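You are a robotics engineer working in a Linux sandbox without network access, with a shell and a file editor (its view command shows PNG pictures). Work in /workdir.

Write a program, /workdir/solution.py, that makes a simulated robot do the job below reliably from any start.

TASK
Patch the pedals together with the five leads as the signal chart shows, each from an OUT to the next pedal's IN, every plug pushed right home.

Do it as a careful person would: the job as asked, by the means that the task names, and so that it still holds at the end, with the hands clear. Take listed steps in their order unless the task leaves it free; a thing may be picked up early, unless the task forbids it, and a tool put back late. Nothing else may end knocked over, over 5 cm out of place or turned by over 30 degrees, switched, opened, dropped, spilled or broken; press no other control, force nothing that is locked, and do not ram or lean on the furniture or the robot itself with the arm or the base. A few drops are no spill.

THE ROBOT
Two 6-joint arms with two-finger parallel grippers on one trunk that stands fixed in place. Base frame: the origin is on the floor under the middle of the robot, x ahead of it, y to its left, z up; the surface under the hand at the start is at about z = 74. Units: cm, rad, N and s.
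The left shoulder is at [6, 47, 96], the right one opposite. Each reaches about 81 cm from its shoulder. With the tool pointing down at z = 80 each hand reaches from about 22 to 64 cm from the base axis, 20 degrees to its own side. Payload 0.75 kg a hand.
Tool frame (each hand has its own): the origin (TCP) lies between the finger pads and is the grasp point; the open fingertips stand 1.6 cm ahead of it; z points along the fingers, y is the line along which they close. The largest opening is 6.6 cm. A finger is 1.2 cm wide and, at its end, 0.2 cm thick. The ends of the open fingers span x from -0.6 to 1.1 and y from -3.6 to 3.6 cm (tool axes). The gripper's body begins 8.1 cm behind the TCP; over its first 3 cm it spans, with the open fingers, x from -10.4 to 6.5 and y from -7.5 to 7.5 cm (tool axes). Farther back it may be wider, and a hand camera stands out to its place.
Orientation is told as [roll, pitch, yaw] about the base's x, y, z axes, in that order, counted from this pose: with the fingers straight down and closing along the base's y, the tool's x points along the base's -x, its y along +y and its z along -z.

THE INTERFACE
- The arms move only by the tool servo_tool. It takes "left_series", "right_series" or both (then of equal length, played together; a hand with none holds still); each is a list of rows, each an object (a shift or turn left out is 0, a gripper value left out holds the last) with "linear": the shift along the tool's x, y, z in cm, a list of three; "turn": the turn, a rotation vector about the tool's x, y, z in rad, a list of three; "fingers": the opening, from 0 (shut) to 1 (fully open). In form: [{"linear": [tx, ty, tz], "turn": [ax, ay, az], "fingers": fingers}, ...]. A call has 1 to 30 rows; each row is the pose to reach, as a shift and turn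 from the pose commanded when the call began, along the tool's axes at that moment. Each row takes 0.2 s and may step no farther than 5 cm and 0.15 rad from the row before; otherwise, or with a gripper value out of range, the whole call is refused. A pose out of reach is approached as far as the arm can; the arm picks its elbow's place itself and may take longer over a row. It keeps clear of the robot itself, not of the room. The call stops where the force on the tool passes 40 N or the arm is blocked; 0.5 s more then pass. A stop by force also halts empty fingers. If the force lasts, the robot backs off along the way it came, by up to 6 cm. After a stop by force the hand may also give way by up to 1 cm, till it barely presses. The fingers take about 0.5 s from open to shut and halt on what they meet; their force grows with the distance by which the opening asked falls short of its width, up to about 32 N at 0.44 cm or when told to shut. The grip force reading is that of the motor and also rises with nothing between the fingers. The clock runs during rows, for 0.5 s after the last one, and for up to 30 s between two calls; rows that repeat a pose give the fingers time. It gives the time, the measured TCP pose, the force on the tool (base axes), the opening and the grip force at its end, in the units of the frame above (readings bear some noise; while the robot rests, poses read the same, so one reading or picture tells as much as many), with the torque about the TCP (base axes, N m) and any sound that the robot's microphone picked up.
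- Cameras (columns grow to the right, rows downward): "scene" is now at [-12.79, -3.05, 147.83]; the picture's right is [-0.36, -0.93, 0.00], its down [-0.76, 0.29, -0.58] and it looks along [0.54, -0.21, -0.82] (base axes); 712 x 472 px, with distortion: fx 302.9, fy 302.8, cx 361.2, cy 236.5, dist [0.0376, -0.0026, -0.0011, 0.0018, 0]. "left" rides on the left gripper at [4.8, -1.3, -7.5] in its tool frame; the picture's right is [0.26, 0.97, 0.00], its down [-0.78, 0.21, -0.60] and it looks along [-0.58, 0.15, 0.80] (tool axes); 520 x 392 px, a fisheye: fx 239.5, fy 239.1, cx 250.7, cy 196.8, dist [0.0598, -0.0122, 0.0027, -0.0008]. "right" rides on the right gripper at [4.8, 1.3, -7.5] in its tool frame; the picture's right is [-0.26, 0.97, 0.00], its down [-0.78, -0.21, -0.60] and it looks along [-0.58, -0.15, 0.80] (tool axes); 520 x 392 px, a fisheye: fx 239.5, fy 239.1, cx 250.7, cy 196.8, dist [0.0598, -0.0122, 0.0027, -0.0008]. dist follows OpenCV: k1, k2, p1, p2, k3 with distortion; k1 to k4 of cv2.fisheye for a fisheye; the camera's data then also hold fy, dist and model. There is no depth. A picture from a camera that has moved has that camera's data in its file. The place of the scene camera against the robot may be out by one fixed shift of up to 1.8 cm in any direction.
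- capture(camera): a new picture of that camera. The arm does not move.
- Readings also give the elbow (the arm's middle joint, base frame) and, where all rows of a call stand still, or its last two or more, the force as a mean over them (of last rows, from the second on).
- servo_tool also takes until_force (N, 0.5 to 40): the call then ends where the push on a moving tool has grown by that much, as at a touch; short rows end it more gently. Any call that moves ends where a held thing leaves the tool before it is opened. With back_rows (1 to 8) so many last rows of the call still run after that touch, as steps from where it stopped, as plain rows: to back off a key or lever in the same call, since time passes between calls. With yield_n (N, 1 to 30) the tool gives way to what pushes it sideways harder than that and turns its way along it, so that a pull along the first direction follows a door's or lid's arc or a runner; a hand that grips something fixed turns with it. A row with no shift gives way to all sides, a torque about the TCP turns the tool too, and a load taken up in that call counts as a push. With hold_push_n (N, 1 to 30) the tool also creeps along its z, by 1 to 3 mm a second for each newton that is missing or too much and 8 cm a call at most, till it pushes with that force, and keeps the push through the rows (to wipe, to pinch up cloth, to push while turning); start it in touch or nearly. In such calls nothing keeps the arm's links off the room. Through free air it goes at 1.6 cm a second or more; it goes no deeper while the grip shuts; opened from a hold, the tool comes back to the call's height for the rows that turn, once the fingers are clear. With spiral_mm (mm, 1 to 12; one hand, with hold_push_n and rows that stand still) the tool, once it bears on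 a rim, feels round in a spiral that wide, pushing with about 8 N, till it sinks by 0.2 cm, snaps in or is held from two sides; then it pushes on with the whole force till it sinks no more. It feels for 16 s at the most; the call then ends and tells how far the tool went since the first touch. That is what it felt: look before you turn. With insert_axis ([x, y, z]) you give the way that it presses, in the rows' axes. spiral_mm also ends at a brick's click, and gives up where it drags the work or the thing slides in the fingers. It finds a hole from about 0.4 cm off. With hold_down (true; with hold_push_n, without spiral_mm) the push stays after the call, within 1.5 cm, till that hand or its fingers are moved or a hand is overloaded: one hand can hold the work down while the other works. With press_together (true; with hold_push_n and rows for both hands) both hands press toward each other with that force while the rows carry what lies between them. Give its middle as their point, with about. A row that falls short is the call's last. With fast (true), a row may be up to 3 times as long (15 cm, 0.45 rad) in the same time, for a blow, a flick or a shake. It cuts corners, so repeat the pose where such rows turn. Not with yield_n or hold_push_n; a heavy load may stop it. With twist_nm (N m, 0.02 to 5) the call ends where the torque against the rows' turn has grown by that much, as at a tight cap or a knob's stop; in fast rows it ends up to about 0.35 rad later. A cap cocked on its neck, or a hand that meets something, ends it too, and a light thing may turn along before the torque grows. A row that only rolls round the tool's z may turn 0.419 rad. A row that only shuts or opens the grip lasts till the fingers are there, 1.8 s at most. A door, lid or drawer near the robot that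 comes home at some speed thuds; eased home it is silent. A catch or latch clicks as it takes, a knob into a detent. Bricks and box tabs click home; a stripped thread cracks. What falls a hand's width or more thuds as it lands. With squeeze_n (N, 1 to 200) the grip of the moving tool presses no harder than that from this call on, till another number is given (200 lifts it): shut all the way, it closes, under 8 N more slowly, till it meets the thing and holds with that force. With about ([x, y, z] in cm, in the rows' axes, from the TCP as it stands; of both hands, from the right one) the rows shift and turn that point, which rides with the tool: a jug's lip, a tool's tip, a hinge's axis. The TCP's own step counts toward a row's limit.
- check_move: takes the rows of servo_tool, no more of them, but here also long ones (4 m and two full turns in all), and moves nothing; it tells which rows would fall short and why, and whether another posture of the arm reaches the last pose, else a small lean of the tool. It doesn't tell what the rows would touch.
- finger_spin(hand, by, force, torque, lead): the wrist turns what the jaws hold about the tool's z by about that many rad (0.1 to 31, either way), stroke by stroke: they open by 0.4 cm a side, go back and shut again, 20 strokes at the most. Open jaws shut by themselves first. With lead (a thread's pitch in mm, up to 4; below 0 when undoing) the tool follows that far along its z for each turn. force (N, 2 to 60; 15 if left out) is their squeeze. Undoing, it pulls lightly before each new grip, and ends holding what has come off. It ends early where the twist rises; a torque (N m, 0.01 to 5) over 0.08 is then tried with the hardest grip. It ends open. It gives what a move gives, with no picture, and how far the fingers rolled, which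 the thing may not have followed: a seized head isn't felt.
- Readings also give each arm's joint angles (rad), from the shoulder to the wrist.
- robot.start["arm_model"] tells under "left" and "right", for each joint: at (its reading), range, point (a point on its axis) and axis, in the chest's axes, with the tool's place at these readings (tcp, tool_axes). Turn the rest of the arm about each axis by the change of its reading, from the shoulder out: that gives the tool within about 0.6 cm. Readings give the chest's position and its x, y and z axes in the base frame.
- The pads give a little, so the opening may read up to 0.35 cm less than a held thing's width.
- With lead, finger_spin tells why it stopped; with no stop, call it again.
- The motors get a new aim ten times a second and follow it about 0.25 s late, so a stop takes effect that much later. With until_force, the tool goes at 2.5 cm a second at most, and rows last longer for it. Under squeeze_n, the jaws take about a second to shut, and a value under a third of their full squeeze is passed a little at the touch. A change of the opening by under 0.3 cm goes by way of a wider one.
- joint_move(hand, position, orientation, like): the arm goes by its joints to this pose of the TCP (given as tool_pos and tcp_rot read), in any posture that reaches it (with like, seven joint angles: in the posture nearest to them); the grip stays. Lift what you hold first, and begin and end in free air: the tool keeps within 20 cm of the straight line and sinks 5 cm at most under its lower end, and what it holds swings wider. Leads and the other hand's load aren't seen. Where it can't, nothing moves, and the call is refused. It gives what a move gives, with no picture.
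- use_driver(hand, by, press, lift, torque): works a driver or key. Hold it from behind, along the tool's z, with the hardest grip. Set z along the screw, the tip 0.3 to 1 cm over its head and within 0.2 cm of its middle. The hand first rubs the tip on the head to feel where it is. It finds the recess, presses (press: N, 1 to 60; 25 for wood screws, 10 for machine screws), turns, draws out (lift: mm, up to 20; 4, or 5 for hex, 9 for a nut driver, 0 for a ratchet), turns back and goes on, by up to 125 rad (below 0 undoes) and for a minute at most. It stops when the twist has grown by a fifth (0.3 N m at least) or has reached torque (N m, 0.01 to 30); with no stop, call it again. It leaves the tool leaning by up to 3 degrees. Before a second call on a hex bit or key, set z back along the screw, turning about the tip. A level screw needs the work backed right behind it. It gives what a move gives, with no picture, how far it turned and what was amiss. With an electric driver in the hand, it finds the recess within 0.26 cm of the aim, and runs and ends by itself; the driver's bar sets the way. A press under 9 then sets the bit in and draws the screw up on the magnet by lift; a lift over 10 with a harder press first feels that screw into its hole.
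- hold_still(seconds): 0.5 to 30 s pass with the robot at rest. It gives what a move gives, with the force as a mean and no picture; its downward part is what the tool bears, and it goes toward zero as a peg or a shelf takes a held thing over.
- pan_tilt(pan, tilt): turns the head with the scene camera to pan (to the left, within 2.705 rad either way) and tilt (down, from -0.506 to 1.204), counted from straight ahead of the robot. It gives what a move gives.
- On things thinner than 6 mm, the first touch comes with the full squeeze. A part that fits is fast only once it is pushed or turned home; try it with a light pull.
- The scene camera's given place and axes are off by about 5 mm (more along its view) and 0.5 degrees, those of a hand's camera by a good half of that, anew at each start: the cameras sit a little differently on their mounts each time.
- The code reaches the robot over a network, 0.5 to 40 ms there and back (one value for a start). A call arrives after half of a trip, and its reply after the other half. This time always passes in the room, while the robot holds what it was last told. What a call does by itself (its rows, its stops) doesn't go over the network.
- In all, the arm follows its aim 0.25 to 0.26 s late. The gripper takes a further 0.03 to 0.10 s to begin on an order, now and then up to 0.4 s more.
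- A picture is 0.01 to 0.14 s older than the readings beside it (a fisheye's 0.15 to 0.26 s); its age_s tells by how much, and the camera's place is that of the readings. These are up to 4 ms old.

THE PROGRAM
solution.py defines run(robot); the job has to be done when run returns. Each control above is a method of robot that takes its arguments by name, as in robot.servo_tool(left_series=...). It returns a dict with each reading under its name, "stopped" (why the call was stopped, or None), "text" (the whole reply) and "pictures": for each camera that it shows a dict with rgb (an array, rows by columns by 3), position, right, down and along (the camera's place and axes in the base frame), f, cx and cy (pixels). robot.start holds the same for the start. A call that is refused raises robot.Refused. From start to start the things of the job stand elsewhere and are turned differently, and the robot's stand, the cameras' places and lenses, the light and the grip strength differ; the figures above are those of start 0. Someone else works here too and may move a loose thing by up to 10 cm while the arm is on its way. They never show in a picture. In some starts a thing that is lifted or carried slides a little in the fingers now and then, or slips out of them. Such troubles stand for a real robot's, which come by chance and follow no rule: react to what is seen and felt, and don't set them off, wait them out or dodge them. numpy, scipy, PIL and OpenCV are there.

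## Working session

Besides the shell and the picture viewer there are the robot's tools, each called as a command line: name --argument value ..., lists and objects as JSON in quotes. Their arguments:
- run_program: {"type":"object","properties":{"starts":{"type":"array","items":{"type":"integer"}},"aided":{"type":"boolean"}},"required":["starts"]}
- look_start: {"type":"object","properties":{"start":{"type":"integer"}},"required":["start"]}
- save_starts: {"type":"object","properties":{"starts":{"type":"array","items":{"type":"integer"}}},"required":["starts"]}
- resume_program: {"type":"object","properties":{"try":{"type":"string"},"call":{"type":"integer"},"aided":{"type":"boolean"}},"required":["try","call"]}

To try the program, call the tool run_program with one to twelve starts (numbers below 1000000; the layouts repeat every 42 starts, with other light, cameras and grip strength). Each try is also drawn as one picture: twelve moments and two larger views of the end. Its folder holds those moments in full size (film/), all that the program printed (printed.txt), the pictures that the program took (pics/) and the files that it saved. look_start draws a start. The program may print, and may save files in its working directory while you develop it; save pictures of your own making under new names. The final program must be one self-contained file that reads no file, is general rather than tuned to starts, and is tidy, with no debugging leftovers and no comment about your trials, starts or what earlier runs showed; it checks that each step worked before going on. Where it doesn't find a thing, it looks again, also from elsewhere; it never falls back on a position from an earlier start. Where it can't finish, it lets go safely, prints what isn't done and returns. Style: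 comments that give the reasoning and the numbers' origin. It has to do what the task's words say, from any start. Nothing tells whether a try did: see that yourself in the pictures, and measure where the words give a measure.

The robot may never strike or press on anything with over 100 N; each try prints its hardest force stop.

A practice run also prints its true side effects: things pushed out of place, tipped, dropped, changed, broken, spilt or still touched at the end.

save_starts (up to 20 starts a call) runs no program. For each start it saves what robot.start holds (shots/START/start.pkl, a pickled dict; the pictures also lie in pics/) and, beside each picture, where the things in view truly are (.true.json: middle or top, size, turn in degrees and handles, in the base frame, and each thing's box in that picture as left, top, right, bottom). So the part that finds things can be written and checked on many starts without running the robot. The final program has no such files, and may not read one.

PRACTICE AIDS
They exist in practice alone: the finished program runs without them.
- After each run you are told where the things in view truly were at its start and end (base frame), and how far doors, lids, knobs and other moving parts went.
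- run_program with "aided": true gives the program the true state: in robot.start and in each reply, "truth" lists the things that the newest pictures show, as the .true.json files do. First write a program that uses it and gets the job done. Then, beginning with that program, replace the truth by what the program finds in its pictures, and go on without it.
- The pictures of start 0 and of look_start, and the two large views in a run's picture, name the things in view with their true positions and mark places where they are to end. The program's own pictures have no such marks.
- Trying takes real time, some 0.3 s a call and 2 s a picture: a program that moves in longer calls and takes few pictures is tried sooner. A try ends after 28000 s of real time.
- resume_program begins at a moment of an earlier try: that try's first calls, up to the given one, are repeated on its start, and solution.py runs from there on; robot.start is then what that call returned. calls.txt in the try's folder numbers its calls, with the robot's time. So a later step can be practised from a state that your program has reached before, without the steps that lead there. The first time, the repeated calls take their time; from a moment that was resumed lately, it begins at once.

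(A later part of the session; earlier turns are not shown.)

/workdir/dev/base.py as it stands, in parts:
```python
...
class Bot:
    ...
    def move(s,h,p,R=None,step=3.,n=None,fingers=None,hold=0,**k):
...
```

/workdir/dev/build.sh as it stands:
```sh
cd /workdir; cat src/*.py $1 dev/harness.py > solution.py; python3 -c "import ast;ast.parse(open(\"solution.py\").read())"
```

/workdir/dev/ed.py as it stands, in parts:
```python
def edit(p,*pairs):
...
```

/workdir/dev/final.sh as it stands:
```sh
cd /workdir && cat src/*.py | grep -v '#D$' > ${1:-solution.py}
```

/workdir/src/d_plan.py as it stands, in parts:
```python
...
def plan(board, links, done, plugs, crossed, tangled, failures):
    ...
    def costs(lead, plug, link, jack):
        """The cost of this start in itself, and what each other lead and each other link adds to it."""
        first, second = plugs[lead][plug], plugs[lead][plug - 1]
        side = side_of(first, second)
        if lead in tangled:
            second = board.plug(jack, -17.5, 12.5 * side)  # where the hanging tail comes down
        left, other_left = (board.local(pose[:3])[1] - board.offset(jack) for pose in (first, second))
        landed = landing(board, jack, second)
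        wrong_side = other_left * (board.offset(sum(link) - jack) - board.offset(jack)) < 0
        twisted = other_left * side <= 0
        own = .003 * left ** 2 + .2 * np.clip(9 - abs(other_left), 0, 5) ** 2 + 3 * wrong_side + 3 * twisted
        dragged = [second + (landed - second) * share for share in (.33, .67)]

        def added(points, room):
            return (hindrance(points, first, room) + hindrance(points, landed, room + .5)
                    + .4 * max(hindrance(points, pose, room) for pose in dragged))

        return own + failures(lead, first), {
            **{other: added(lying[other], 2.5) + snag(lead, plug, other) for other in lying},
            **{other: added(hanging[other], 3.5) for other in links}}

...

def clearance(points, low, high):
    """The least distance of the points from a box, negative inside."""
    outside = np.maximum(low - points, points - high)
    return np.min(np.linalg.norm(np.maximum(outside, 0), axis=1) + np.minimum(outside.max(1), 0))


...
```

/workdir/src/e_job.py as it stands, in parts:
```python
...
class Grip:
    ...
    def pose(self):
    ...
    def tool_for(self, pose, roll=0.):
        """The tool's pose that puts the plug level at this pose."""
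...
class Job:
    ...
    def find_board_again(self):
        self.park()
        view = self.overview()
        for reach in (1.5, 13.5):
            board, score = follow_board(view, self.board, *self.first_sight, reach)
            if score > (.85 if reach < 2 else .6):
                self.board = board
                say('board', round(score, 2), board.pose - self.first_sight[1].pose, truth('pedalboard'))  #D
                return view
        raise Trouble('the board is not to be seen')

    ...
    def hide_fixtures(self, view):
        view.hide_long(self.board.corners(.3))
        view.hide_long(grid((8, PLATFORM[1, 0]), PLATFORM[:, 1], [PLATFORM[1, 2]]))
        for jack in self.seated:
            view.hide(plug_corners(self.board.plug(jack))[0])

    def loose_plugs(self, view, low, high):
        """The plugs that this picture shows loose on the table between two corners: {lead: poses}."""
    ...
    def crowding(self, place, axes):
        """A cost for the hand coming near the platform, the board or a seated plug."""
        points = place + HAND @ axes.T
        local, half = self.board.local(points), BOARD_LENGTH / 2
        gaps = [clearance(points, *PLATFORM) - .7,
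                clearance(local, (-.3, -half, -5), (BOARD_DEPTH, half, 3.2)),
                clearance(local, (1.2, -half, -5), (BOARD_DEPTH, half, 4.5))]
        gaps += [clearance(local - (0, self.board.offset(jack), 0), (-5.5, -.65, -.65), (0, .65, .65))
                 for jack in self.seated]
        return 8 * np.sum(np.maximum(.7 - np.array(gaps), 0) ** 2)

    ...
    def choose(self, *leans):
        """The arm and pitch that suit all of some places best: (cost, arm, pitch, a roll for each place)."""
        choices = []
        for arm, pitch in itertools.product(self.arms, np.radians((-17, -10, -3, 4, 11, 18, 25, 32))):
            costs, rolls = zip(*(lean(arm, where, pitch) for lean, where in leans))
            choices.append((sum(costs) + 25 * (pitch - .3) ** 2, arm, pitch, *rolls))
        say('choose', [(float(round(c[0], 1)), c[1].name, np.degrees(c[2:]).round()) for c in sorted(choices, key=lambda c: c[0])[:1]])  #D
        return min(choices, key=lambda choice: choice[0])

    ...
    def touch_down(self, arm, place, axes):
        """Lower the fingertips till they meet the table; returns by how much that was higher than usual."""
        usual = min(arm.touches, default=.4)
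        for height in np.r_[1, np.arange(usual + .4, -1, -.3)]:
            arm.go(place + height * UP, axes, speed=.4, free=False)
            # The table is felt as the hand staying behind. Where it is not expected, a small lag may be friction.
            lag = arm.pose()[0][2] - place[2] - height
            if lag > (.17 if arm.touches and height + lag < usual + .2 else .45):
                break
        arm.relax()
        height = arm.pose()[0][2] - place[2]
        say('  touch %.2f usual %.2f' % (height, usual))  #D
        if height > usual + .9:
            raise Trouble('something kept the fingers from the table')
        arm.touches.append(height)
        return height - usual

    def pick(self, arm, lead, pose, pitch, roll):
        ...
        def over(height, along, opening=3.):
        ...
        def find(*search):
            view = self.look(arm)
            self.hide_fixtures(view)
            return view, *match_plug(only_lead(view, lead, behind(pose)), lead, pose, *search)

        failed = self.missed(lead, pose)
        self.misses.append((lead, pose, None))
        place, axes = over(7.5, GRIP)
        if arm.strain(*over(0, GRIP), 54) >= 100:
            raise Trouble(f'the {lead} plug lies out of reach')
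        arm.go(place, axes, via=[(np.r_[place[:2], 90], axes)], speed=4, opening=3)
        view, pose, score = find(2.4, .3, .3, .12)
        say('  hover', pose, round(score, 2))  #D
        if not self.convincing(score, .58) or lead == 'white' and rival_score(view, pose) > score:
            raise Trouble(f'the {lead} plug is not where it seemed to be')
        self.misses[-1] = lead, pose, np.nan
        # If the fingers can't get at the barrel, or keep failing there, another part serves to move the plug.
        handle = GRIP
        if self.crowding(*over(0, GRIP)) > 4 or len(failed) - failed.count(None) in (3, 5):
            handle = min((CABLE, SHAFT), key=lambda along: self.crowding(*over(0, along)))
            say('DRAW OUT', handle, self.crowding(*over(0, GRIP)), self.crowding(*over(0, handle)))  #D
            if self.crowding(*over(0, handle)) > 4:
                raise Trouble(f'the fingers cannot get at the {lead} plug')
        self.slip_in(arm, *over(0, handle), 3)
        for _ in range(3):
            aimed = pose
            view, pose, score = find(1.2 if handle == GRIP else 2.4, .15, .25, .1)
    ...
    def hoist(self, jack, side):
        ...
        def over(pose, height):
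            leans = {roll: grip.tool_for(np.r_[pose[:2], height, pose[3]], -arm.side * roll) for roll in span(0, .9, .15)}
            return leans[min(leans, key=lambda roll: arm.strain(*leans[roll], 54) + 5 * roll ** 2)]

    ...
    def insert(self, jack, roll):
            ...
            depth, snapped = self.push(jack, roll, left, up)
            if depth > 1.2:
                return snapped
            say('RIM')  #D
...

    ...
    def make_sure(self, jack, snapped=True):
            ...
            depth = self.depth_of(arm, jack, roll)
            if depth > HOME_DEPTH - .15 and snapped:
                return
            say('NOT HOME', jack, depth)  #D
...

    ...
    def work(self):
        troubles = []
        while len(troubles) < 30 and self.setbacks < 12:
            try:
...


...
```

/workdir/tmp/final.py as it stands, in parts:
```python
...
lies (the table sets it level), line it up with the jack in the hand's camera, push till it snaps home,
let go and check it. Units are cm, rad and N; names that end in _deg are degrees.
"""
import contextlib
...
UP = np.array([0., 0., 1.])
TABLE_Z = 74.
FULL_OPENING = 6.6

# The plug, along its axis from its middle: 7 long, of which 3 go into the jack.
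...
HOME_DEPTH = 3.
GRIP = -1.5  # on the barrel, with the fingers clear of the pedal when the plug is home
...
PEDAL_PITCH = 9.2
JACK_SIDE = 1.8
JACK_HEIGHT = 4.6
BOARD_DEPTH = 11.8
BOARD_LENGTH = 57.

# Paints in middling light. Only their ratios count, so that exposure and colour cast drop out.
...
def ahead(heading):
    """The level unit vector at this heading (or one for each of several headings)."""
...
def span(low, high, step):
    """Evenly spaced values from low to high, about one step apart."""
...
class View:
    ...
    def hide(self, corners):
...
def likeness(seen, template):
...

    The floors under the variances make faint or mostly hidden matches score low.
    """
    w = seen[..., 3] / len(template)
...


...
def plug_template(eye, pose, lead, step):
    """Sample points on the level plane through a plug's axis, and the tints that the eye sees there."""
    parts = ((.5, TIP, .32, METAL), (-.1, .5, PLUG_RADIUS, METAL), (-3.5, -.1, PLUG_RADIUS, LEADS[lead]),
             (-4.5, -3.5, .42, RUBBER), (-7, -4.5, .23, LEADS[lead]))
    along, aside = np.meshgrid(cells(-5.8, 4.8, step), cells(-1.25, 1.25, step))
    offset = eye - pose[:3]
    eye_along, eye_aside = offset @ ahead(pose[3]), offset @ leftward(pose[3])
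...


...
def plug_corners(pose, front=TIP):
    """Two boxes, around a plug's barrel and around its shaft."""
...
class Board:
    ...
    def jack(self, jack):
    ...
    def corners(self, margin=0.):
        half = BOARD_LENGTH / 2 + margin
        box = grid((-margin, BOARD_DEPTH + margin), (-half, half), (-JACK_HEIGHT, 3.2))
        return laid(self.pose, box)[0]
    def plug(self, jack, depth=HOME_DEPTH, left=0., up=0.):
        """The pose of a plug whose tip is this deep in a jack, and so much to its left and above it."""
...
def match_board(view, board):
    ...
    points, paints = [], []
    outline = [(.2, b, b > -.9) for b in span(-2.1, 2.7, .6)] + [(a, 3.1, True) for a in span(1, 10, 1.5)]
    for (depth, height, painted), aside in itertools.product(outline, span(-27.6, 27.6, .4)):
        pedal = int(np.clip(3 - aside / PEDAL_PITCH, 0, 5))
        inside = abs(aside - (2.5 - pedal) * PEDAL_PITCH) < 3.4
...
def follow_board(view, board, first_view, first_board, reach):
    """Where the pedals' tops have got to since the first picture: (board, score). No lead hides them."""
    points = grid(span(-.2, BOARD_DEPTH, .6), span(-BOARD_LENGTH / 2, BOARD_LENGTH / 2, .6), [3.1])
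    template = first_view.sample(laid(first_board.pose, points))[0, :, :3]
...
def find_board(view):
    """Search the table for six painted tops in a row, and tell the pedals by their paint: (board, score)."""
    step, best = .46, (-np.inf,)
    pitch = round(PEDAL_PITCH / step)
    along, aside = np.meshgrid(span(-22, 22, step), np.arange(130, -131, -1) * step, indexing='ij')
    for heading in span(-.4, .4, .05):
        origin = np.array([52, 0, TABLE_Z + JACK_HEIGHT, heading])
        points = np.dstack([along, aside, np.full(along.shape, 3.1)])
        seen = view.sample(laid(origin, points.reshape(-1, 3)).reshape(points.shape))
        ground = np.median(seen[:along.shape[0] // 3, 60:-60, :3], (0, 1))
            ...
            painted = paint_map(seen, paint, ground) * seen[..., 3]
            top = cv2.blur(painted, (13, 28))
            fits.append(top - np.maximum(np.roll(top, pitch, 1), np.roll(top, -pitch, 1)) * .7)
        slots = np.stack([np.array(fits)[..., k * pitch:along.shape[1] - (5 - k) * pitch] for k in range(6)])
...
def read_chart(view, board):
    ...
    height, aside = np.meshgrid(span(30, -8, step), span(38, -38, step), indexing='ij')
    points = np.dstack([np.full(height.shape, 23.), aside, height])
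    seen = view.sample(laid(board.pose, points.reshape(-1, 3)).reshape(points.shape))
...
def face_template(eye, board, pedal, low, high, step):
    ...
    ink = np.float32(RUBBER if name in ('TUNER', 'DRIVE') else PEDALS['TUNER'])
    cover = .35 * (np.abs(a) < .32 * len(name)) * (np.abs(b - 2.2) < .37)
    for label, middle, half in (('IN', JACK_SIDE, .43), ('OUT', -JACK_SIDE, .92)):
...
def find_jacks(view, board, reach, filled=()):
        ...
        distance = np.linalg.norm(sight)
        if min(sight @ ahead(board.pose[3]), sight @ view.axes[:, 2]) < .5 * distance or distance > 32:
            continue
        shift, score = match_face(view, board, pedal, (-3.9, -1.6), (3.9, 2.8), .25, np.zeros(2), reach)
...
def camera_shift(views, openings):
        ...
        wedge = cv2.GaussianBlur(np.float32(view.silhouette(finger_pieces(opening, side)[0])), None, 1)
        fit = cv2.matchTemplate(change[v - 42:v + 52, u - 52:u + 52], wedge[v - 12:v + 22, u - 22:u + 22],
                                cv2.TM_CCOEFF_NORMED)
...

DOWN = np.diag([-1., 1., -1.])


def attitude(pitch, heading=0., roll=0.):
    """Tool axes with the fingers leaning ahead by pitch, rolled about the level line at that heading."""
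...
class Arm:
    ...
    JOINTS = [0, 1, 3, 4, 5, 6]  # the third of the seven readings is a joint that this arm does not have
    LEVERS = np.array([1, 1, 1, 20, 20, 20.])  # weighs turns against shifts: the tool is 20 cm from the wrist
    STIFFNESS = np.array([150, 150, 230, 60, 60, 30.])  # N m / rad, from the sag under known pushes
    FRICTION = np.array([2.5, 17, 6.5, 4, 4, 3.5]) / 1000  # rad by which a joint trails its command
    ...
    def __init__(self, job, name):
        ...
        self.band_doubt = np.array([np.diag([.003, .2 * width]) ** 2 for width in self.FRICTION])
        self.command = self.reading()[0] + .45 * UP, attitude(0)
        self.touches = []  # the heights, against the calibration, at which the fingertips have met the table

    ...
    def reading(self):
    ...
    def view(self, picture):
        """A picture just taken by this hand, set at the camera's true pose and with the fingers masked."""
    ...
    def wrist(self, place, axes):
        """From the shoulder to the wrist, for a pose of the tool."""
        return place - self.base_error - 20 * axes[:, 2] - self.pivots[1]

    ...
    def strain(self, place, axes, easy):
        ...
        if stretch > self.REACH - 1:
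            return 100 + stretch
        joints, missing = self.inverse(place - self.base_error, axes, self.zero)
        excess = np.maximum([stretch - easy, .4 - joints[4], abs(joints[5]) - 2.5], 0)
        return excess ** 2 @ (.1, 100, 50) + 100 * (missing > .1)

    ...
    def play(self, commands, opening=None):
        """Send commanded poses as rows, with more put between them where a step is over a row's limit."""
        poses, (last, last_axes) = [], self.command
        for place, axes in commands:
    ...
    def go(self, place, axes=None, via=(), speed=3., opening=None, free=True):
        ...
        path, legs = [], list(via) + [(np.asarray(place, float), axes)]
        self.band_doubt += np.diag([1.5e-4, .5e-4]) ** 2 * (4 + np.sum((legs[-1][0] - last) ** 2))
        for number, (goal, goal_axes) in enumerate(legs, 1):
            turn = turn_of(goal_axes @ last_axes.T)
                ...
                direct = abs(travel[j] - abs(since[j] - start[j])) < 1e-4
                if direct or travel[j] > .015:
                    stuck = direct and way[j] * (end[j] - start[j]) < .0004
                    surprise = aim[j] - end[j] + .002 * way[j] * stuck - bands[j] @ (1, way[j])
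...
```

```bash
cd /workdir && python3 - <<'EOF'
exec(open('dev/ed.py').read())
edit('src/a_head.py',
('''let go and check it. Units are cm, rad and N; names that end in _deg are degrees.
''','''let go and check it. Units are cm, rad and N; names that end in _deg are degrees. A pose with four numbers
is (x, y, z, heading). The sizes and paints of things are as measured in the cameras' pictures.
'''),
('''TABLE_Z = 74.
FULL_OPENING = 6.6
''','''TABLE_Z, FULL_OPENING = 74., 6.6  # given with the robot
'''),
('''JACK_SIDE = 1.8
JACK_HEIGHT = 4.6
BOARD_DEPTH = 11.8
BOARD_LENGTH = 57.
''','''JACK_SIDE = 1.8  # from the middle of the face
JACK_HEIGHT = 4.6  # above the table
PEDAL_TOP, KNOB_TOP = 3.1, 4.5  # above the jacks
BOARD_DEPTH, BOARD_LENGTH = 11.8, 57.
CHART_DEPTH = 23.  # behind the jacks
'''))
edit('src/b_vision.py',
('''    The floors under the variances make faint or mostly hidden matches score low.
''','''    The floors under the variances make faint or mostly hidden matches score low. A thing in plain sight
    scores 0.7 or more and a chance likeness about 0.4, so the bars for a match are set between the two.
'''),
('''    """Sample points on the level plane through a plug's axis, and the tints that the eye sees there."""
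    parts =''','''    """Sample points on the level plane through a plug's axis, and the tints that the eye sees there.

    Its parts are shaft, collar, barrel, boot and cable: (from, to, radius, paint). A pixel spans about 1/270 rad.
    """
    parts ='''),
('''(-JACK_HEIGHT, 3.2))''','''(-JACK_HEIGHT, PEDAL_TOP + .1))'''),
('''    outline = [(.2, b, b > -.9) for b in span(-2.1, 2.7, .6)] + [(a, 3.1, True) for a in span(1, 10, 1.5)]
    for (depth, height, painted), aside in itertools.product(outline, span(-27.6, 27.6, .4)):
''','''    # Up the face and back along the top. A pedal is 6.8 wide and ends 0.9 under its jacks; the rest is black.
    profile = [(.2, b, b > -.9) for b in span(-2.1, 2.7, .6)] + [(a, PEDAL_TOP, True) for a in span(1, 10, 1.5)]
    for (depth, height, painted), aside in itertools.product(profile, span(-27.6, 27.6, .4)):
'''),
('''span(-BOARD_LENGTH / 2, BOARD_LENGTH / 2, .6), [3.1])''','''span(-BOARD_LENGTH / 2, BOARD_LENGTH / 2, .6), [PEDAL_TOP])'''),
('''    step, best = .46, (-np.inf,)
''','''    step, best = PEDAL_PITCH / 20, (-np.inf,)
'''),
('''        origin = np.array([52, 0, TABLE_Z + JACK_HEIGHT, heading])
        points = np.dstack([along, aside, np.full(along.shape, 3.1)])
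''','''        origin = np.array([52, 0, TABLE_Z + JACK_HEIGHT, heading])  # the search spans all that the arms reach
        points = np.dstack([along, aside, np.full(along.shape, PEDAL_TOP)])
'''),
('''            top = cv2.blur(painted, (13, 28))
''','''            top = cv2.blur(painted, (13, 28))  # a pedal's size in steps; its neighbours have other paints
'''),
('''np.full(height.shape, 23.)''','''np.full(height.shape, CHART_DEPTH)'''),
('''    cover = .35 * (np.abs(a)''','''    # The name is drawn as a mere band of ink, the labels over the jacks as letters.
    cover = .35 * (np.abs(a)'''),
('''        if min(sight @ ahead(board.pose[3]), sight @ view.axes[:, 2]) < .5 * distance or distance > 32:
''','''        # A ring is too small or too slanted beyond 32 cm, or 60 degrees off its own axis or the camera's.
        if min(sight @ ahead(board.pose[3]), sight @ view.axes[:, 2]) < .5 * distance or distance > 32:
'''),
('''        fit = cv2.matchTemplate(change[v - 42''','''        # Up to 30 pixels either way, to a quarter of a pixel.
        fit = cv2.matchTemplate(change[v - 42'''))
edit('src/c_arm.py',
('''DOWN = np.diag([-1., 1., -1.])
''','''DOWN = np.diag([-1., 1., -1.])  # the tool's axes with the fingers straight down
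OUT_OF_REACH = 100  # a cost far above that of any pose that an arm can take
'''),
('''    LEVERS = np.array([1, 1, 1, 20, 20, 20.])  # weighs turns against shifts: the tool is 20 cm from the wrist
''','''    WRIST = 20.  # behind the tool, by the arm's model
    LEVERS = np.array([1, 1, 1, WRIST, WRIST, WRIST])  # weighs turns against shifts
'''),
('''        self.command = self.reading()[0] + .45 * UP, attitude(0)
''','''        self.command = self.reading()[0] + .45 * UP, attitude(0)  # at rest the tool hangs a little under it
'''),
('''- 20 * axes[:, 2]''','''- self.WRIST * axes[:, 2]'''),
('''            return 100 + stretch
''','''            return OUT_OF_REACH + stretch
'''),
('''+ 100 * (missing > .1)''','''+ OUT_OF_REACH * (missing > .1)'''),
('''        """Send commanded poses as rows, with more put between them where a step is over a row's limit."""
''','''        """Send poses as rows, 30 to a call, with more put between where a step nears a row's 5 cm or 0.15 rad."""
'''),
('''        self.band_doubt += np.diag([1.5e-4, .5e-4]) ** 2 * (4 + np.sum((legs[-1][0] - last) ** 2))
''','''        # The bands change with the posture, so what was learnt counts for less after a long move.
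        self.band_doubt += np.diag([1.5e-4, .5e-4]) ** 2 * (4 + np.sum((legs[-1][0] - last) ** 2))
'''),
('''                if direct or travel[j] > .015:
''','''                if direct or travel[j] > .015:  # else it may not have crossed its band since it turned back
'''))
edit('src/d_plan.py',
('''

def clearance(points, low, high):''','''BLOCKED = 4  # the cost of crowding at which the hand touches something


def clearance(points, low, high):'''),
('''        own = .003 * left ** 2''','''        # It is best if the lead has not far to go sideways, and its other plug ends up aside, toward its own jack.
        own = .003 * left ** 2'''))
edit('src/e_job.py',
('''        """A cost for the hand coming near the platform, the board or a seated plug."""
''','''        """A cost for the hand coming within 0.7, its own doubt, of the platform, the board or a seated plug."""
'''),
('''(BOARD_DEPTH, half, 3.2)),''','''(BOARD_DEPTH, half, PEDAL_TOP + .1)),'''),
('''(BOARD_DEPTH, half, 4.5))]''','''(BOARD_DEPTH, half, KNOB_TOP))]'''),
('''54) >= 100:''','''54) >= OUT_OF_REACH:'''),
('''        if self.crowding(*over(0, GRIP)) > 4 or''','''        if self.crowding(*over(0, GRIP)) > BLOCKED or'''),
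('''            if self.crowding(*over(0, handle)) > 4:''','''            if self.crowding(*over(0, handle)) > BLOCKED:'''),
('''            leans = {roll: grip.tool_for(np.r_[pose[:2], height, pose[3]], -arm.side * roll) for roll in span(0, .9, .15)}
''','''            raised = np.r_[pose[:2], height, pose[3]]
            leans = {roll: grip.tool_for(raised, -arm.side * roll) for roll in span(0, .9, .15)}
'''),
('''        """The arm and pitch that suit all of some places best: (cost, arm, pitch, a roll for each place)."""
''','''        """The arm and pitch that suit all of some places best: (cost, arm, pitch, a roll for each place).

        Leaning ahead by 0.3 keeps the hand's body back from the pedals and lets its camera see their faces.
        """
'''),
('''        for reach in (1.5, 13.5):
''','''        for reach in (1.5, 13.5):  # a push slides it a little; a person may move it by 10
'''),
('''        """Lower the fingertips till they meet the table; returns by how much that was higher than usual."""
''','''        """Lower the fingertips till they meet the table; returns by how much that was higher than usual.

        Up to 0.35 is the calibration's own scatter. A cable under them adds 0.46, and a plug 1.3.
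        """
'''),
('''        for jack in self.seated:
            view.hide(plug_corners(self.board.plug(jack))[0])

    def loose''','''        for jack in self.seated:
            view.hide(plug_corners(self.board.plug(jack))[0])

    def loose'''),
('''            if depth > 1.2:
''','''            if depth > 1.2:  # on the rim, the give of the arm and the pads makes up less than this
'''),
('''            if depth > HOME_DEPTH - .15 and snapped:
''','''            if depth > HOME_DEPTH - .15 and snapped:  # one that has not passed the spring stands out by 0.5 or more
'''),
('''        troubles = []
        while''','''        """Go on from whatever the cameras show after each trouble, until done or plainly getting nowhere."""
        troubles = []
        while'''))
EOF
sh dev/final.sh tmp/final.py; python3 - <<'EOF'
import ast
s=open('/workdir/tmp/final.py').read();ast.parse(s);print([(i+1,len(l)) for i,l in enumerate(s.split('\n')) if len(l)>120])
print(9.2/20)
EOF
sed -n '/^def fit_board/,/^# ------/p' tmp/final.py; sed -n '/^# The platform that/,/^def grip_place/p' tmp/final.py
```

```text
[]
0.45999999999999996
def fit_board(view, board, rings, doubts):
    """The board, slid on the table so that its jacks fall on the rings that were found: (board, those jacks).

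    Print and glare can pass for a ring, so one is left out where it disagrees with the rest, or with the
    board's last pose, by some 5 to 10 pixels: the more doubt there is about it, the more readily.
    """
    def moved(change):
        return Board(board.pose + (change[0], change[1], 0, change[2]), board.pedals)

    def misses(change, jacks):
        seen = [(view.project(moved(change).jack(jack)) - rings[jack]) / doubts[jack] for jack in jacks]
        return np.r_[np.ravel(seen), change / (2, 2, .02)]

    def fit(jacks):
        result = least_squares(misses, np.zeros(3), loss='soft_l1', args=(jacks,))
        unlikely = np.r_[result.fun[:-3], result.x / (1, 1, .012)]  # the head camera has placed it this well
        return unlikely @ unlikely + sum(36 / doubts[jack] for jack in set(rings) - jacks), moved(result.x), jacks

    def agreeing(seed):
        near = fit({seed})[1]
        return frozenset(jack for jack in rings if np.linalg.norm(view.project(near.jack(jack)) - rings[jack]) < 8)

    return min(map(fit, {frozenset(), frozenset(rings), *map(agreeing, rings)}), key=lambda result: result[0])[1:]


# ---------------------------------------------------------------- the fingers
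# The platform that the arms stand on, and points on the outside of a hand (tool axes).
PLATFORM = np.array([[-30, -70, 60], [18., 70, 83]])
HAND = np.vstack([grid((-10.4, -3, 6.5), (-2.5, 2.5), (-8.1, -11)), grid((-3, 3), (-7.5, -4, 4, 7.5), (-8.1, -11))]
                 + [np.linspace(piece[:4], piece[4:], 6).reshape(-1, 3)
                    for opening, side in grid((0, 1.4, 2.8), (1, -1)) for piece in finger_pieces(opening, side)])
BLOCKED = 4  # the cost of crowding at which the hand touches something


def clearance(points, low, high):
    """The least distance of the points from a box, negative inside."""
    outside = np.maximum(low - points, points - high)
    return np.min(np.linalg.norm(np.maximum(outside, 0), axis=1) + np.minimum(outside.max(1), 0))


def grip_place(pose, axes, opening=0., along=GRIP):
```

```bash
cd /workdir && rm -rf dev/src_v7 && cp -r src dev/src_v7 && sh dev/build.sh && grep -c FAULT solution.py
```

```text
0
```

run_program --starts '[337,338,340,342,343,347,348,353,356,361,367,369]'

```text
start 337: the program ran to its end; ended at 795 s after 527 calls; force stops 0; side effects: none; picture: runs/031_start337/film.png
truly, at the start (base frame, cm): red patch lead middle [20.5, 34.1, 74.3]; red plug middle [31.3, 39.6, 74.6], turned -75.0 degrees; red plug middle [32.6, 34.6, 74.6], turned -75.0 degrees; yellow patch lead middle [25.0, 24.5, 74.3]; yellow plug middle [37.0, 24.1, 74.6], turned -104.0 degrees; yellow plug middle [35.8, 19.1, 74.6], turned -104.0 degrees; blue patch lead middle [22.2, 3.2, 74.5]; blue plug middle [31.7, 10.6, 74.6], turned -64.0 degrees; blue plug middle [33.9, 5.9, 74.6], turned -64.0 degrees; white patch lead middle [19.9, 0.4, 74.4]; white plug middle [31.9, 0.9, 74.6], turned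 -98.0 degrees; white plug middle [31.1, -4.3, 74.6], turned -101.0 degrees; green patch lead middle [24.8, -20.2, 74.3]; green plug middle [33.6, -11.9, 74.6], turned -59.0 degrees; green plug middle [36.3, -16.4, 74.6], turned -59.0 degrees; pedalboard middle [49.6, 11.5, 78.5], turned -92.0 degrees
truly, at the end (base frame, cm): red patch lead middle [32.6, 25.9, 77.1]; red plug middle [44.0, 32.9, 78.6], turned -92.0 degrees; red plug middle [43.5, 18.1, 78.6], turned -92.0 degrees; yellow patch lead middle [32.4, 21.3, 76.7]; yellow plug middle [43.8, 27.3, 78.6], turned -92.0 degrees; yellow plug middle [43.3, 14.5, 78.6], turned -92.0 degrees; blue patch lead middle [32.3, 16.9, 76.9]; blue plug middle [43.7, 23.7, 78.6], turned -92.0 degrees; blue plug middle [43.1, 8.9, 78.6], turned -92.0 degrees; white patch lead middle [31.8, -1.6, 76.7]; white plug middle [43.0, 5.3, 78.6], turned -92.0 degrees; white plug middle [42.4, -9.4, 78.6], turned -92.0 degrees; green patch lead middle [31.3, -6.1, 77.1]; green plug middle [42.8, -0.3, 78.6], turned -92.0 degrees; green plug middle [42.3, -13.0, 78.6], turned -92.0 degrees; valve holder middle [36.5, -75.4, 75.3], turned -90.0 degrees
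All five leads are patched, and every plug was seen right home.
1 troubles

start 338: the program ran to its end; ended at 801 s after 513 calls; force stops 3, the hardest at 40 N; side effects: none; picture: runs/031_start338/film.png
truly, at the start (base frame, cm): red patch lead middle [23.4, 32.1, 74.3]; red plug middle [35.3, 29.9, 74.6], turned -113.0 degrees; red plug middle [33.2, 25.1, 74.6], turned -113.0 degrees; yellow patch lead middle [24.4, 12.2, 74.3]; yellow plug middle [34.5, 18.8, 74.6], turned -69.0 degrees; yellow plug middle [36.4, 13.9, 74.6], turned -69.0 degrees; blue patch lead middle [28.1, 1.3, 74.4]; blue plug middle [38.9, 7.0, 74.6], turned -74.0 degrees; blue plug middle [40.1, 2.0, 74.6], turned -74.0 degrees; white patch lead middle [33.2, -3.5, 74.5]; white plug middle [44.1, -8.3, 74.6], turned -125.0 degrees; white plug middle [42.0, -11.5, 74.6], turned -120.0 degrees; green patch lead middle [32.6, -27.3, 74.3]; green plug middle [44.6, -26.0, 74.6], turned -96.0 degrees; green plug middle [44.0, -31.2, 74.6], turned -96.0 degrees; pedalboard middle [57.2, 0.3, 78.5], turned -91.0 degrees
truly, at the end (base frame, cm): red patch lead middle [39.9, 14.2, 77.1]; red plug middle [51.1, 21.5, 78.6], turned -90.0 degrees; red plug middle [50.9, 6.8, 78.6], turned -91.0 degrees; yellow patch lead middle [39.6, 9.7, 77.1]; yellow plug middle [51.0, 16.0, 78.6], turned -91.0 degrees; yellow plug middle [50.8, 3.2, 78.6], turned -91.0 degrees; blue patch lead middle [39.9, 5.3, 76.5]; blue plug middle [51.0, 12.4, 78.6], turned -91.0 degrees; blue plug middle [50.7, -2.4, 78.6], turned -92.0 degrees; white patch lead middle [39.7, -13.4, 76.5]; white plug middle [50.6, -6.0, 78.6], turned -91.0 degrees; white plug middle [50.4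, -20.8, 78.6], turned -91.0 degrees; green patch lead middle [39.1, -17.8, 77.1]; green plug middle [50.5, -11.6, 78.6], turned -91.0 degrees; green plug middle [50.2, -24.4, 78.6], turned -91.0 degrees; valve holder middle [41.5, -80.4, 75.3], turned -90.0 degrees
All five leads are patched, and every plug was seen right home.
0 troubles

start 340: the program ran to its end; ended at 752 s after 493 calls; force stops 2, the hardest at 40 N; side effects: none; picture: runs/031_start340/film.png
truly, at the start (base frame, cm): red patch lead middle [25.2, 16.1, 74.3]; red plug middle [36.4, 20.6, 74.6], turned -80.0 degrees; red plug middle [37.3, 15.5, 74.6], turned -80.0 degrees; yellow patch lead middle [21.7, 7.9, 74.3]; yellow plug middle [33.2, 11.6, 74.6], turned -85.0 degrees; yellow plug middle [33.6, 6.4, 74.6], turned -85.0 degrees; blue patch lead middle [23.4, -9.4, 74.4]; blue plug middle [33.1, -3.6, 74.6], turned -78.0 degrees; blue plug middle [36.0, -8.1, 74.6], turned -73.0 degrees; white patch lead middle [22.1, -12.7, 74.5]; white plug middle [33.5, -16.2, 74.7], turned -120.0 degrees; white plug middle [31.4, -20.3, 74.6], turned -118.0 degrees; green patch lead middle [33.5, -41.9, 74.3]; green plug middle [42.8, -34.3, 74.6], turned -63.0 degrees; green plug middle [45.2, -38.9, 74.6], turned -63.0 degrees; pedalboard middle [50.9, -1.3, 78.5], turned -91.0 degrees
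truly, at the end (base frame, cm): red patch lead middle [33.5, 12.5, 77.1]; red plug middle [44.7, 19.9, 78.6], turned -90.0 degrees; red plug middle [44.5, 5.2, 78.6], turned -91.0 degrees; yellow patch lead middle [33.5, 7.8, 76.4]; yellow plug middle [44.6, 14.3, 78.6], turned -90.0 degrees; yellow plug middle [44.5, 1.6, 78.6], turned -91.0 degrees; blue patch lead middle [33.5, 3.7, 76.8]; blue plug middle [44.6, 10.7, 78.6], turned -90.0 degrees; blue plug middle [44.4, -4.0, 78.6], turned -91.0 degrees; white patch lead middle [33.4, -14.9, 76.7]; white plug middle [44.4, -7.7, 78.6], turned -90.0 degrees; white plug middle [44.2, -22.4, 78.6], turned -91.0 degrees; green patch lead middle [33.0, -19.5, 77.1]; green plug middle [44.3, -13.3, 78.6], turned -90.0 degrees; green plug middle [44.2, -26.0, 78.6], turned -91.0 degrees; scrap tray middle [31.5, 75.3, 75.5], turned -90.0 degrees
All five leads are patched, and every plug was seen right home.
0 troubles

start 342: the program ran to its end; ended at 832 s after 530 calls; force stops 18, the hardest at 40 N; side effects: none; picture: runs/031_start342/film.png
truly, at the start (base frame, cm): red patch lead middle [23.9, 45.0, 74.3]; red plug middle [35.6, 42.0, 74.6], turned -117.0 degrees; red plug middle [33.2, 37.3, 74.6], turned -117.0 degrees; yellow patch lead middle [23.6, 28.7, 74.3]; yellow plug middle [35.6, 27.7, 74.6], turned -107.0 degrees; yellow plug middle [34.1, 22.7, 74.6], turned -107.0 degrees; blue patch lead middle [30.4, 13.1, 74.3]; blue plug middle [42.1, 16.3, 74.6], turned -87.0 degrees; blue plug middle [42.4, 11.1, 74.6], turned -87.0 degrees; white patch lead middle [27.3, -2.3, 74.5]; white plug middle [36.8, 5.1, 74.6], turned -64.0 degrees; white plug middle [39.1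, 0.4, 74.6], turned -64.0 degrees; green patch lead middle [22.8, -5.2, 74.4]; green plug middle [34.3, -8.5, 74.6], turned -118.0 degrees; green plug middle [31.9, -13.3, 74.6], turned -118.0 degrees; pedalboard middle [54.3, 11.7, 78.5], turned -91.0 degrees
truly, at the end (base frame, cm): red patch lead middle [37.0, 25.8, 77.2]; red plug middle [48.3, 33.0, 78.6], turned -91.0 degrees; red plug middle [48.0, 18.2, 78.6], turned -92.0 degrees; yellow patch lead middle [36.8, 21.3, 77.0]; yellow plug middle [48.2, 27.4, 78.6], turned -91.0 degrees; yellow plug middle [47.9, 14.6, 78.6], turned -92.0 degrees; blue patch lead middle [38.1, -7.3, 76.8]; blue plug middle [47.3, -13.0, 78.6], turned -92.0 degrees; blue plug middle [47.6, -0.2, 78.6], turned -91.0 degrees; white patch lead middle [36.8, 16.7, 77.4]; white plug middle [48.1, 23.8, 78.6], turned -91.0 degrees; white plug middle [47.8, 9.0, 78.6], turned -92.0 degrees; green patch lead middle [36.5, -1.9, 76.8]; green plug middle [47.7, 5.4, 78.6], turned -91.0 degrees; green plug middle [47.4, -9.4, 78.6], turned -92.0 degrees; valve holder middle [41.5, -70.4, 75.3], turned -90.0 degrees
All five leads are patched, and every plug was seen right home.
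0 troubles

start 343: the program ran to its end; ended at 833 s after 555 calls; force stops 0; side effects: none; picture: runs/031_start343/film.png
truly, at the start (base frame, cm): red patch lead middle [22.8, 26.5, 74.3]; red plug middle [32.0, 34.3, 74.6], turned -62.0 degrees; red plug middle [34.4, 29.7, 74.6], turned -62.0 degrees; yellow patch lead middle [21.9, 18.5, 74.3]; yellow plug middle [33.0, 23.1, 74.6], turned -80.0 degrees; yellow plug middle [33.9, 18.0, 74.6], turned -80.0 degrees; blue patch lead middle [23.8, 4.2, 74.4]; blue plug middle [33.1, 12.0, 74.6], turned -62.0 degrees; blue plug middle [35.5, 7.3, 74.6], turned -63.0 degrees; white patch lead middle [19.6, 3.5, 74.6]; white plug middle [31.4, 0.1, 74.7], turned -115.0 degrees; white plug middle [28.4, -4.3, 74.7], turned -118.0 degrees; green patch lead middle [19.6, -18.0, 74.3]; green plug middle [31.5, -15.8, 74.6], turned -91.0 degrees; green plug middle [31.3, -21.0, 74.6], turned -91.0 degrees; pedalboard middle [48.7, 9.4, 78.5], turned -91.0 degrees
truly, at the end (base frame, cm): red patch lead middle [31.3, 23.5, 77.3]; red plug middle [42.5, 30.7, 78.6], turned -91.0 degrees; red plug middle [42.3, 15.9, 78.6], turned -91.0 degrees; yellow patch lead middle [31.1, 19.0, 77.0]; yellow plug middle [42.5, 25.1, 78.6], turned -91.0 degrees; yellow plug middle [42.3, 12.3, 78.6], turned -91.0 degrees; blue patch lead middle [31.3, 14.4, 76.7]; blue plug middle [42.4, 21.5, 78.6], turned -91.0 degrees; blue plug middle [42.2, 6.7, 78.6], turned -91.0 degrees; white patch lead middle [31.1, -4.1, 76.6]; white plug middle [42.1, 3.1, 78.6], turned -91.0 degrees; white plug middle [41.9, -11.6, 78.6], turned -91.0 degrees; green patch lead middle [30.6, -8.6, 77.1]; green plug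 middle [42.0, -2.5, 78.6], turned -91.0 degrees; green plug middle [41.8, -15.2, 78.6], turned -91.0 degrees; valve holder middle [36.5, -75.4, 75.3], turned -90.0 degrees
All five leads are patched, and every plug was seen right home.
0 troubles

start 347: the program ran to its end; ended at 837 s after 546 calls; force stops 0; side effects: none; picture: runs/031_start347/film.png
truly, at the start (base frame, cm): red patch lead middle [19.0, 45.3, 74.3]; red plug middle [30.7, 42.3, 74.6], turned -117.0 degrees; red plug middle [28.4, 37.6, 74.6], turned -117.0 degrees; yellow patch lead middle [18.5, 25.8, 74.3]; yellow plug middle [30.3, 28.0, 74.6], turned -92.0 degrees; yellow plug middle [30.2, 22.8, 74.6], turned -92.0 degrees; blue patch lead middle [23.4, 10.3, 74.3]; blue plug middle [34.5, 15.0, 74.6], turned -80.0 degrees; blue plug middle [35.6, 10.0, 74.6], turned -78.0 degrees; white patch lead middle [21.0, 7.9, 74.5]; white plug middle [32.4, 3.6, 74.6], turned -124.0 degrees; white plug middle [29.1, -1.0, 74.6], turned -122.0 degrees; green patch lead middle [22.7, -7.7, 74.3]; green plug middle [34.0, -12.0, 74.6], turned -123.0 degrees; green plug middle [31.1, -16.4, 74.6], turned -123.0 degrees; pedalboard middle [51.3, 17.8, 78.5], turned -93.0 degrees
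truly, at the end (base frame, cm): red patch lead middle [36.5, 32.5, 76.8]; red plug middle [48.0, 39.2, 78.6], turned -93.0 degrees; red plug middle [47.0, 24.5, 78.6], turned -94.0 degrees; yellow patch lead middle [36.2, 28.1, 76.5]; yellow plug middle [47.7, 33.6, 78.6], turned -93.0 degrees; yellow plug middle [46.9, 20.9, 78.6], turned -94.0 degrees; blue patch lead middle [35.9, 23.5, 77.1]; blue plug middle [47.5, 30.0, 78.6], turned -93.0 degrees; blue plug middle [46.5, 15.3, 78.6], turned -94.0 degrees; white patch lead middle [35.0, 5.0, 76.6]; white plug middle [46.3, 11.7, 78.6], turned -93.0 degrees; white plug middle [45.4, -3.1, 78.6], turned -94.0 degrees; green patch lead middle [34.3, 0.5, 77.1]; green plug middle [46.0, 6.1, 78.6], turned -93.0 degrees; green plug middle [45.2, -6.6, 78.6], turned -94.0 degrees; valve holder middle [36.5, -70.4, 75.3], turned -90.0 degrees
All five leads are patched, and every plug was seen right home.
0 troubles

start 348: the program ran to its end; ended at 794 s after 512 calls; force stops 1, the hardest at 40 N; side effects: none; picture: runs/031_start348/film.png
truly, at the start (base frame, cm): red patch lead middle [23.5, 17.8, 74.3]; red plug middle [33.1, 25.2, 74.6], turned -65.0 degrees; red plug middle [35.3, 20.4, 74.6], turned -65.0 degrees; yellow patch lead middle [20.5, 5.4, 74.5]; yellow plug middle [31.0, 11.6, 74.6], turned -69.0 degrees; yellow plug middle [32.2, 7.4, 74.7], turned -69.0 degrees; blue patch lead middle [23.3, 1.8, 74.3]; blue plug middle [35.6, 1.9, 74.6], turned -101.0 degrees; blue plug middle [34.1, -3.0, 74.6], turned -99.0 degrees; white patch lead middle [24.9, -12.4, 74.3]; white plug middle [36.9, -11.3, 74.6], turned -97.0 degrees; white plug middle [36.3, -16.4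, 74.6], turned -97.0 degrees; green patch lead middle [22.1, -35.6, 74.3]; green plug middle [33.3, -31.1, 74.6], turned -80.0 degrees; green plug middle [34.2, -36.3, 74.6], turned -80.0 degrees; pedalboard middle [49.6, -2.7, 78.5], turned -90.0 degrees
truly, at the end (base frame, cm): red patch lead middle [32.0, 10.9, 77.2]; red plug middle [43.1, 18.4, 78.6], turned -89.0 degrees; red plug middle [43.1, 3.7, 78.6], turned -90.0 degrees; yellow patch lead middle [32.1, 6.3, 76.5]; yellow plug middle [43.1, 12.9, 78.6], turned -90.0 degrees; yellow plug middle [43.1, 0.1, 78.6], turned -90.0 degrees; blue patch lead middle [32.1, 1.9, 76.8]; blue plug middle [43.1, 9.2, 78.6], turned -90.0 degrees; blue plug middle [43.2, -5.5, 78.6], turned -90.0 degrees; white patch lead middle [32.1, -16.6, 77.0]; white plug middle [43.2, -9.2, 78.6], turned -90.0 degrees; white plug middle [43.2, -23.9, 78.6], turned -90.0 degrees; green patch lead middle [31.9, -21.2, 77.1]; green plug middle [43.2, -14.8, 78.6], turned -90.0 degrees; green plug middle [43.2, -27.5, 78.6], turned -90.0 degrees; scrap tray middle [31.5, 75.3, 75.5], turned -90.0 degrees
All five leads are patched, and every plug was seen right home.
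0 troubles

start 353: the program ran to its end; ended at 792 s after 502 calls; force stops 0; side effects: none; picture: runs/031_start353/film.png
truly, at the start (base frame, cm): red patch lead middle [25.5, 36.8, 74.3]; red plug middle [37.0, 33.2, 74.6], turned -120.0 degrees; red plug middle [34.4, 28.7, 74.6], turned -120.0 degrees; yellow patch lead middle [20.2, 5.8, 74.3]; yellow plug middle [30.8, 11.5, 74.6], turned -74.0 degrees; yellow plug middle [32.3, 6.5, 74.6], turned -74.0 degrees; blue patch lead middle [20.6, -2.7, 74.3]; blue plug middle [32.6, -1.2, 74.6], turned -95.0 degrees; blue plug middle [32.1, -6.4, 74.6], turned -95.0 degrees; white patch lead middle [24.1, -7.7, 74.5]; white plug middle [35.4, -12.0, 74.6], turned -123.0 degrees; white plug middle [32.5, -16.4, 74.6], turned -123.0 degrees; green patch lead middle [25.0, -32.6, 74.3]; green plug middle [36.8, -29.8, 74.6], turned -89.0 degrees; green plug middle [36.9, -35.0, 74.6], turned -89.0 degrees; pedalboard middle [50.1, -1.0, 78.5], turned -86.0 degrees
truly, at the end (base frame, cm): red patch lead middle [31.6, 11.7, 78.8]; red plug middle [42.3, 19.7, 78.6], turned -86.0 degrees; red plug middle [43.3, 5.0, 78.6], turned -87.0 degrees; yellow patch lead middle [31.8, 7.0, 77.1]; yellow plug middle [42.7, 14.1, 78.6], turned -86.0 degrees; yellow plug middle [43.5, 1.4, 78.6], turned -87.0 degrees; blue patch lead middle [32.1, 2.2, 78.5]; blue plug middle [42.9, 10.6, 78.6], turned -86.0 degrees; blue plug middle [43.9, -4.2, 78.6], turned -86.0 degrees; white patch lead middle [33.8, -15.8, 76.3]; white plug middle [44.1, -7.8, 78.6], turned -86.0 degrees; white plug middle [45.0, -22.6, 78.6], turned -87.0 degrees; green patch lead middle [33.5, -20.4, 77.1];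 green plug middle [44.4, -13.4, 78.6], turned -86.0 degrees; green plug middle [45.2, -26.2, 78.6], turned -87.0 degrees; scrap tray middle [31.5, 80.3, 75.5], turned -90.0 degrees
All five leads are patched, and every plug was seen right home.
0 troubles

start 356: the program ran to its end; ended at 1516 s after 824 calls; force stops 13, the hardest at 40 N; side effects: none; picture: runs/031_start356/film.png
truly, at the start (base frame, cm): red patch lead middle [30.4, 30.6, 74.3]; red plug middle [39.9, 38.1, 74.6], turned -65.0 degrees; red plug middle [42.2, 33.4, 74.6], turned -64.0 degrees; yellow patch lead middle [32.7, 21.3, 74.3]; yellow plug middle [44.4, 24.2, 74.6], turned -89.0 degrees; yellow plug middle [44.5, 19.0, 74.6], turned -88.0 degrees; blue patch lead middle [28.3, -0.4, 74.5]; blue plug middle [40.2, 2.7, 74.6], turned -87.0 degrees; blue plug middle [40.1, -2.0, 74.6], turned -85.0 degrees; white patch lead middle [34.2, -3.5, 74.7]; white plug middle [44.1, -8.3, 74.7], turned 72.0 degrees; white plug middle [42.5, -11.9, 74.7], turned 38.0 degrees; green patch lead middle [22.1, -20.7, 74.3]; green plug middle [33.8, -17.8, 74.6], turned -88.0 degrees; green plug middle [34.0, -23.0, 74.6], turned -88.0 degrees; pedalboard middle [57.0, 2.0, 78.5], turned -92.0 degrees
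truly, at the end (base frame, cm): red patch lead middle [39.8, 16.2, 77.2]; red plug middle [51.2, 23.4, 78.6], turned -91.0 degrees; red plug middle [50.7, 8.6, 78.6], turned -92.0 degrees; yellow patch lead middle [39.6, 11.7, 77.1]; yellow plug middle [51.0, 17.8, 78.6], turned -91.0 degrees; yellow plug middle [50.6, 5.0, 78.6], turned -92.0 degrees; blue patch lead middle [39.6, 7.2, 76.5]; blue plug middle [50.9, 14.2, 78.6], turned -91.0 degrees; blue plug middle [50.1, -0.6, 78.6], turned -91.0 degrees; white patch lead middle [49.6, -0.7, 77.6]; green patch lead middle [38.7, -15.8, 77.1]; green plug middle [50.2, -9.8, 78.6], turned -91.0 degrees; green plug middle [49.8, -22.6, 78.6], turned -92.0 degrees
Not done: the fingers cannot get at the white plug. Jacks without their plug: DRIVE OUT, ECHO IN.

start 361: the program ran to its end; ended at 852 s after 536 calls; force stops 0; side effects: none; picture: runs/031_start361/film.png
truly, at the start (base frame, cm): red patch lead middle [21.2, 9.9, 74.4]; red plug middle [32.9, 13.5, 74.6], turned -86.0 degrees; red plug middle [33.1, 8.1, 74.7], turned -85.0 degrees; yellow patch lead middle [30.4, 7.2, 74.3]; yellow plug middle [42.1, 10.1, 74.6], turned -89.0 degrees; yellow plug middle [42.2, 4.9, 74.6], turned -89.0 degrees; blue patch lead middle [28.4, -10.8, 74.5]; blue plug middle [37.9, -3.2, 74.6], turned -62.0 degrees; blue plug middle [40.1, -7.7, 74.7], turned -63.0 degrees; white patch lead middle [28.7, -14.4, 74.5]; white plug middle [41.4, -15.3, 74.6], turned -105.0 degrees; white plug middle [38.6, -20.4, 74.6], turned -104.0 degrees; green patch lead middle [21.2, -34.1, 74.3]; green plug middle [32.3, -29.4, 74.6], turned -79.0 degrees; green plug middle [33.3, -34.5, 74.6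], turned -79.0 degrees; pedalboard middle [54.7, -1.9, 78.5], turned -88.0 degrees
truly, at the end (base frame, cm): red patch lead middle [36.9, 11.3, 76.5]; red plug middle [47.5, 19.1, 78.6], turned -88.0 degrees; red plug middle [48.0, 4.3, 78.6], turned -89.0 degrees; yellow patch lead middle [36.8, 7.0, 76.5]; yellow plug middle [47.7, 13.5, 78.6], turned -88.0 degrees; yellow plug middle [48.0, 0.7, 78.6], turned -88.0 degrees; blue patch lead middle [37.0, 2.4, 76.8]; blue plug middle [47.8, 9.9, 78.6], turned -88.0 degrees; blue plug middle [48.3, -4.9, 78.6], turned -89.0 degrees; white patch lead middle [37.8, -20.9, 76.4]; white plug middle [48.6, -14.1, 78.6], turned -88.0 degrees; white plug middle [49.0, -26.9, 78.6], turned -88.0 degrees; green patch lead middle [38.5, -16.2, 78.1]; green plug middle [48.9, -23.3, 78.6], turned -89.0 degrees; green plug middle [48.4, -8.5, 78.6], turned -88.0 degrees; scrap tray middle [36.5, 75.3, 75.5], turned -90.0 degrees
All five leads are patched, and every plug was seen right home.
0 troubles

start 367: the program ran to its end; ended at 808 s after 511 calls; force stops 5, the hardest at 40 N; side effects: none; picture: runs/031_start367/film.png
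truly, at the start (base frame, cm): red patch lead middle [35.8, 49.8, 74.3]; red plug middle [47.8, 47.9, 74.6], turned -111.0 degrees; red plug middle [45.9, 43.1, 74.6], turned -111.0 degrees; yellow patch lead middle [32.7, 16.8, 74.3]; yellow plug middle [40.5, 25.9, 74.6], turned -53.0 degrees; yellow plug middle [43.6, 21.8, 74.6], turned -53.0 degrees; blue patch lead middle [31.7, 9.8, 74.7]; blue plug middle [43.3, 13.6, 74.6], turned -90.0 degrees; blue plug middle [43.3, 8.4, 74.6], turned -90.0 degrees; white patch lead middle [25.0, 1.4, 74.3]; white plug middle [34.8, 8.3, 74.6], turned -67.0 degrees; white plug middle [36.9, 3.6, 74.6], turned -67.0 degrees; green patch lead middle [29.2, -9.8, 74.3]; green plug middle [40.5, -14.0, 74.6], turned -123.0 degrees; green plug middle [37.7, -18.4, 74.6], turned -122.0 degrees; pedalboard middle [56.2, 11.1, 78.5], turned -91.0 degrees
truly, at the end (base frame, cm): red patch lead middle [38.9, 24.9, 76.8]; red plug middle [50.0, 32.3, 78.6], turned -90.0 degrees; red plug middle [49.9, 17.5, 78.6], turned -91.0 degrees; yellow patch lead middle [38.8, 20.5, 76.5]; yellow plug middle [50.0, 26.7, 78.6], turned -90.0 degrees; yellow plug middle [49.9, 13.9, 78.6], turned -91.0 degrees; blue patch lead middle [38.9, -3.0, 76.5]; blue plug middle [49.8, 4.7, 78.6], turned -90.0 degrees; blue plug middle [49.7, -10.0, 78.6], turned -91.0 degrees; white patch lead middle [38.8, 15.9, 77.1]; white plug middle [49.9, 23.1, 78.6], turned -90.0 degrees; white plug middle [49.8, 8.3, 78.6], turned -90.0 degrees; green patch lead middle [38.4, -7.1, 77.2]; green plug middle [49.7, -0.9, 78.6], turned -90.0 degrees; green plug middle [49.7, -13.7, 78.6], turned -91.0 degrees; valve holder middle [41.5, -70.4, 75.3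], turned -90.0 degrees
All five leads are patched, and every plug was seen right home.
0 troubles

start 369: the program ran to its end; ended at 805 s after 526 calls; force stops 0; side effects: none; picture: runs/031_start369/film.png
truly, at the start (base frame, cm): red patch lead middle [22.3, 14.3, 74.5]; red plug middle [31.7, 21.9, 74.6], turned -64.0 degrees; red plug middle [34.1, 17.1, 74.6], turned -63.0 degrees; yellow patch lead middle [19.3, 11.4, 74.4]; yellow plug middle [31.3, 9.7, 74.6], turned -110.0 degrees; yellow plug middle [29.4, 4.8, 74.6], turned -109.0 degrees; blue patch lead middle [24.9, -4.0, 74.3]; blue plug middle [36.3, 0.0, 74.6], turned -83.0 degrees; blue plug middle [37.0, -5.2, 74.6], turned -83.0 degrees; white patch lead middle [24.8, -11.6, 74.3]; white plug middle [36.8, -10.0, 74.6], turned -94.0 degrees; white plug middle [36.4, -15.1, 74.6], turned -94.0 degrees; green patch lead middle [24.4, -36.6, 74.3]; green plug middle [33.3, -28.4, 74.6], turned -60.0 degrees; green plug middle [35.9, -32.9, 74.6], turned -60.0 degrees; pedalboard middle [49.0, -4.7, 78.5], turned -90.0 degrees
truly, at the end (base frame, cm): red patch lead middle [31.5, -0.2, 76.8]; red plug middle [42.5, 7.2, 78.6], turned -89.0 degrees; red plug middle [42.6, -7.6, 78.6], turned -90.0 degrees; yellow patch lead middle [32.1, 9.1, 78.2]; yellow plug middle [42.5, 1.6, 78.6], turned -90.0 degrees; yellow plug middle [42.4, 16.4, 78.6], turned -89.0 degrees; blue patch lead middle [31.3, 4.4, 76.5]; blue plug middle [42.4, 10.8, 78.6], turned -89.0 degrees; blue plug middle [42.5, -2.0, 78.6], turned -90.0 degrees; white patch lead middle [31.6, -18.7, 77.0]; white plug middle [42.6, -11.2, 78.6], turned -89.0 degrees; white plug middle [42.7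, -26.0, 78.6], turned -90.0 degrees; green patch lead middle [31.4, -23.3, 77.2]; green plug middle [42.6, -16.8, 78.6], turned -89.0 degrees; green plug middle [42.7, -29.6, 78.6], turned -90.0 degrees; scrap tray middle [31.5, 75.3, 75.5], turned -90.0 degrees
All five leads are patched, and every plug was seen right home.
0 troubles
```

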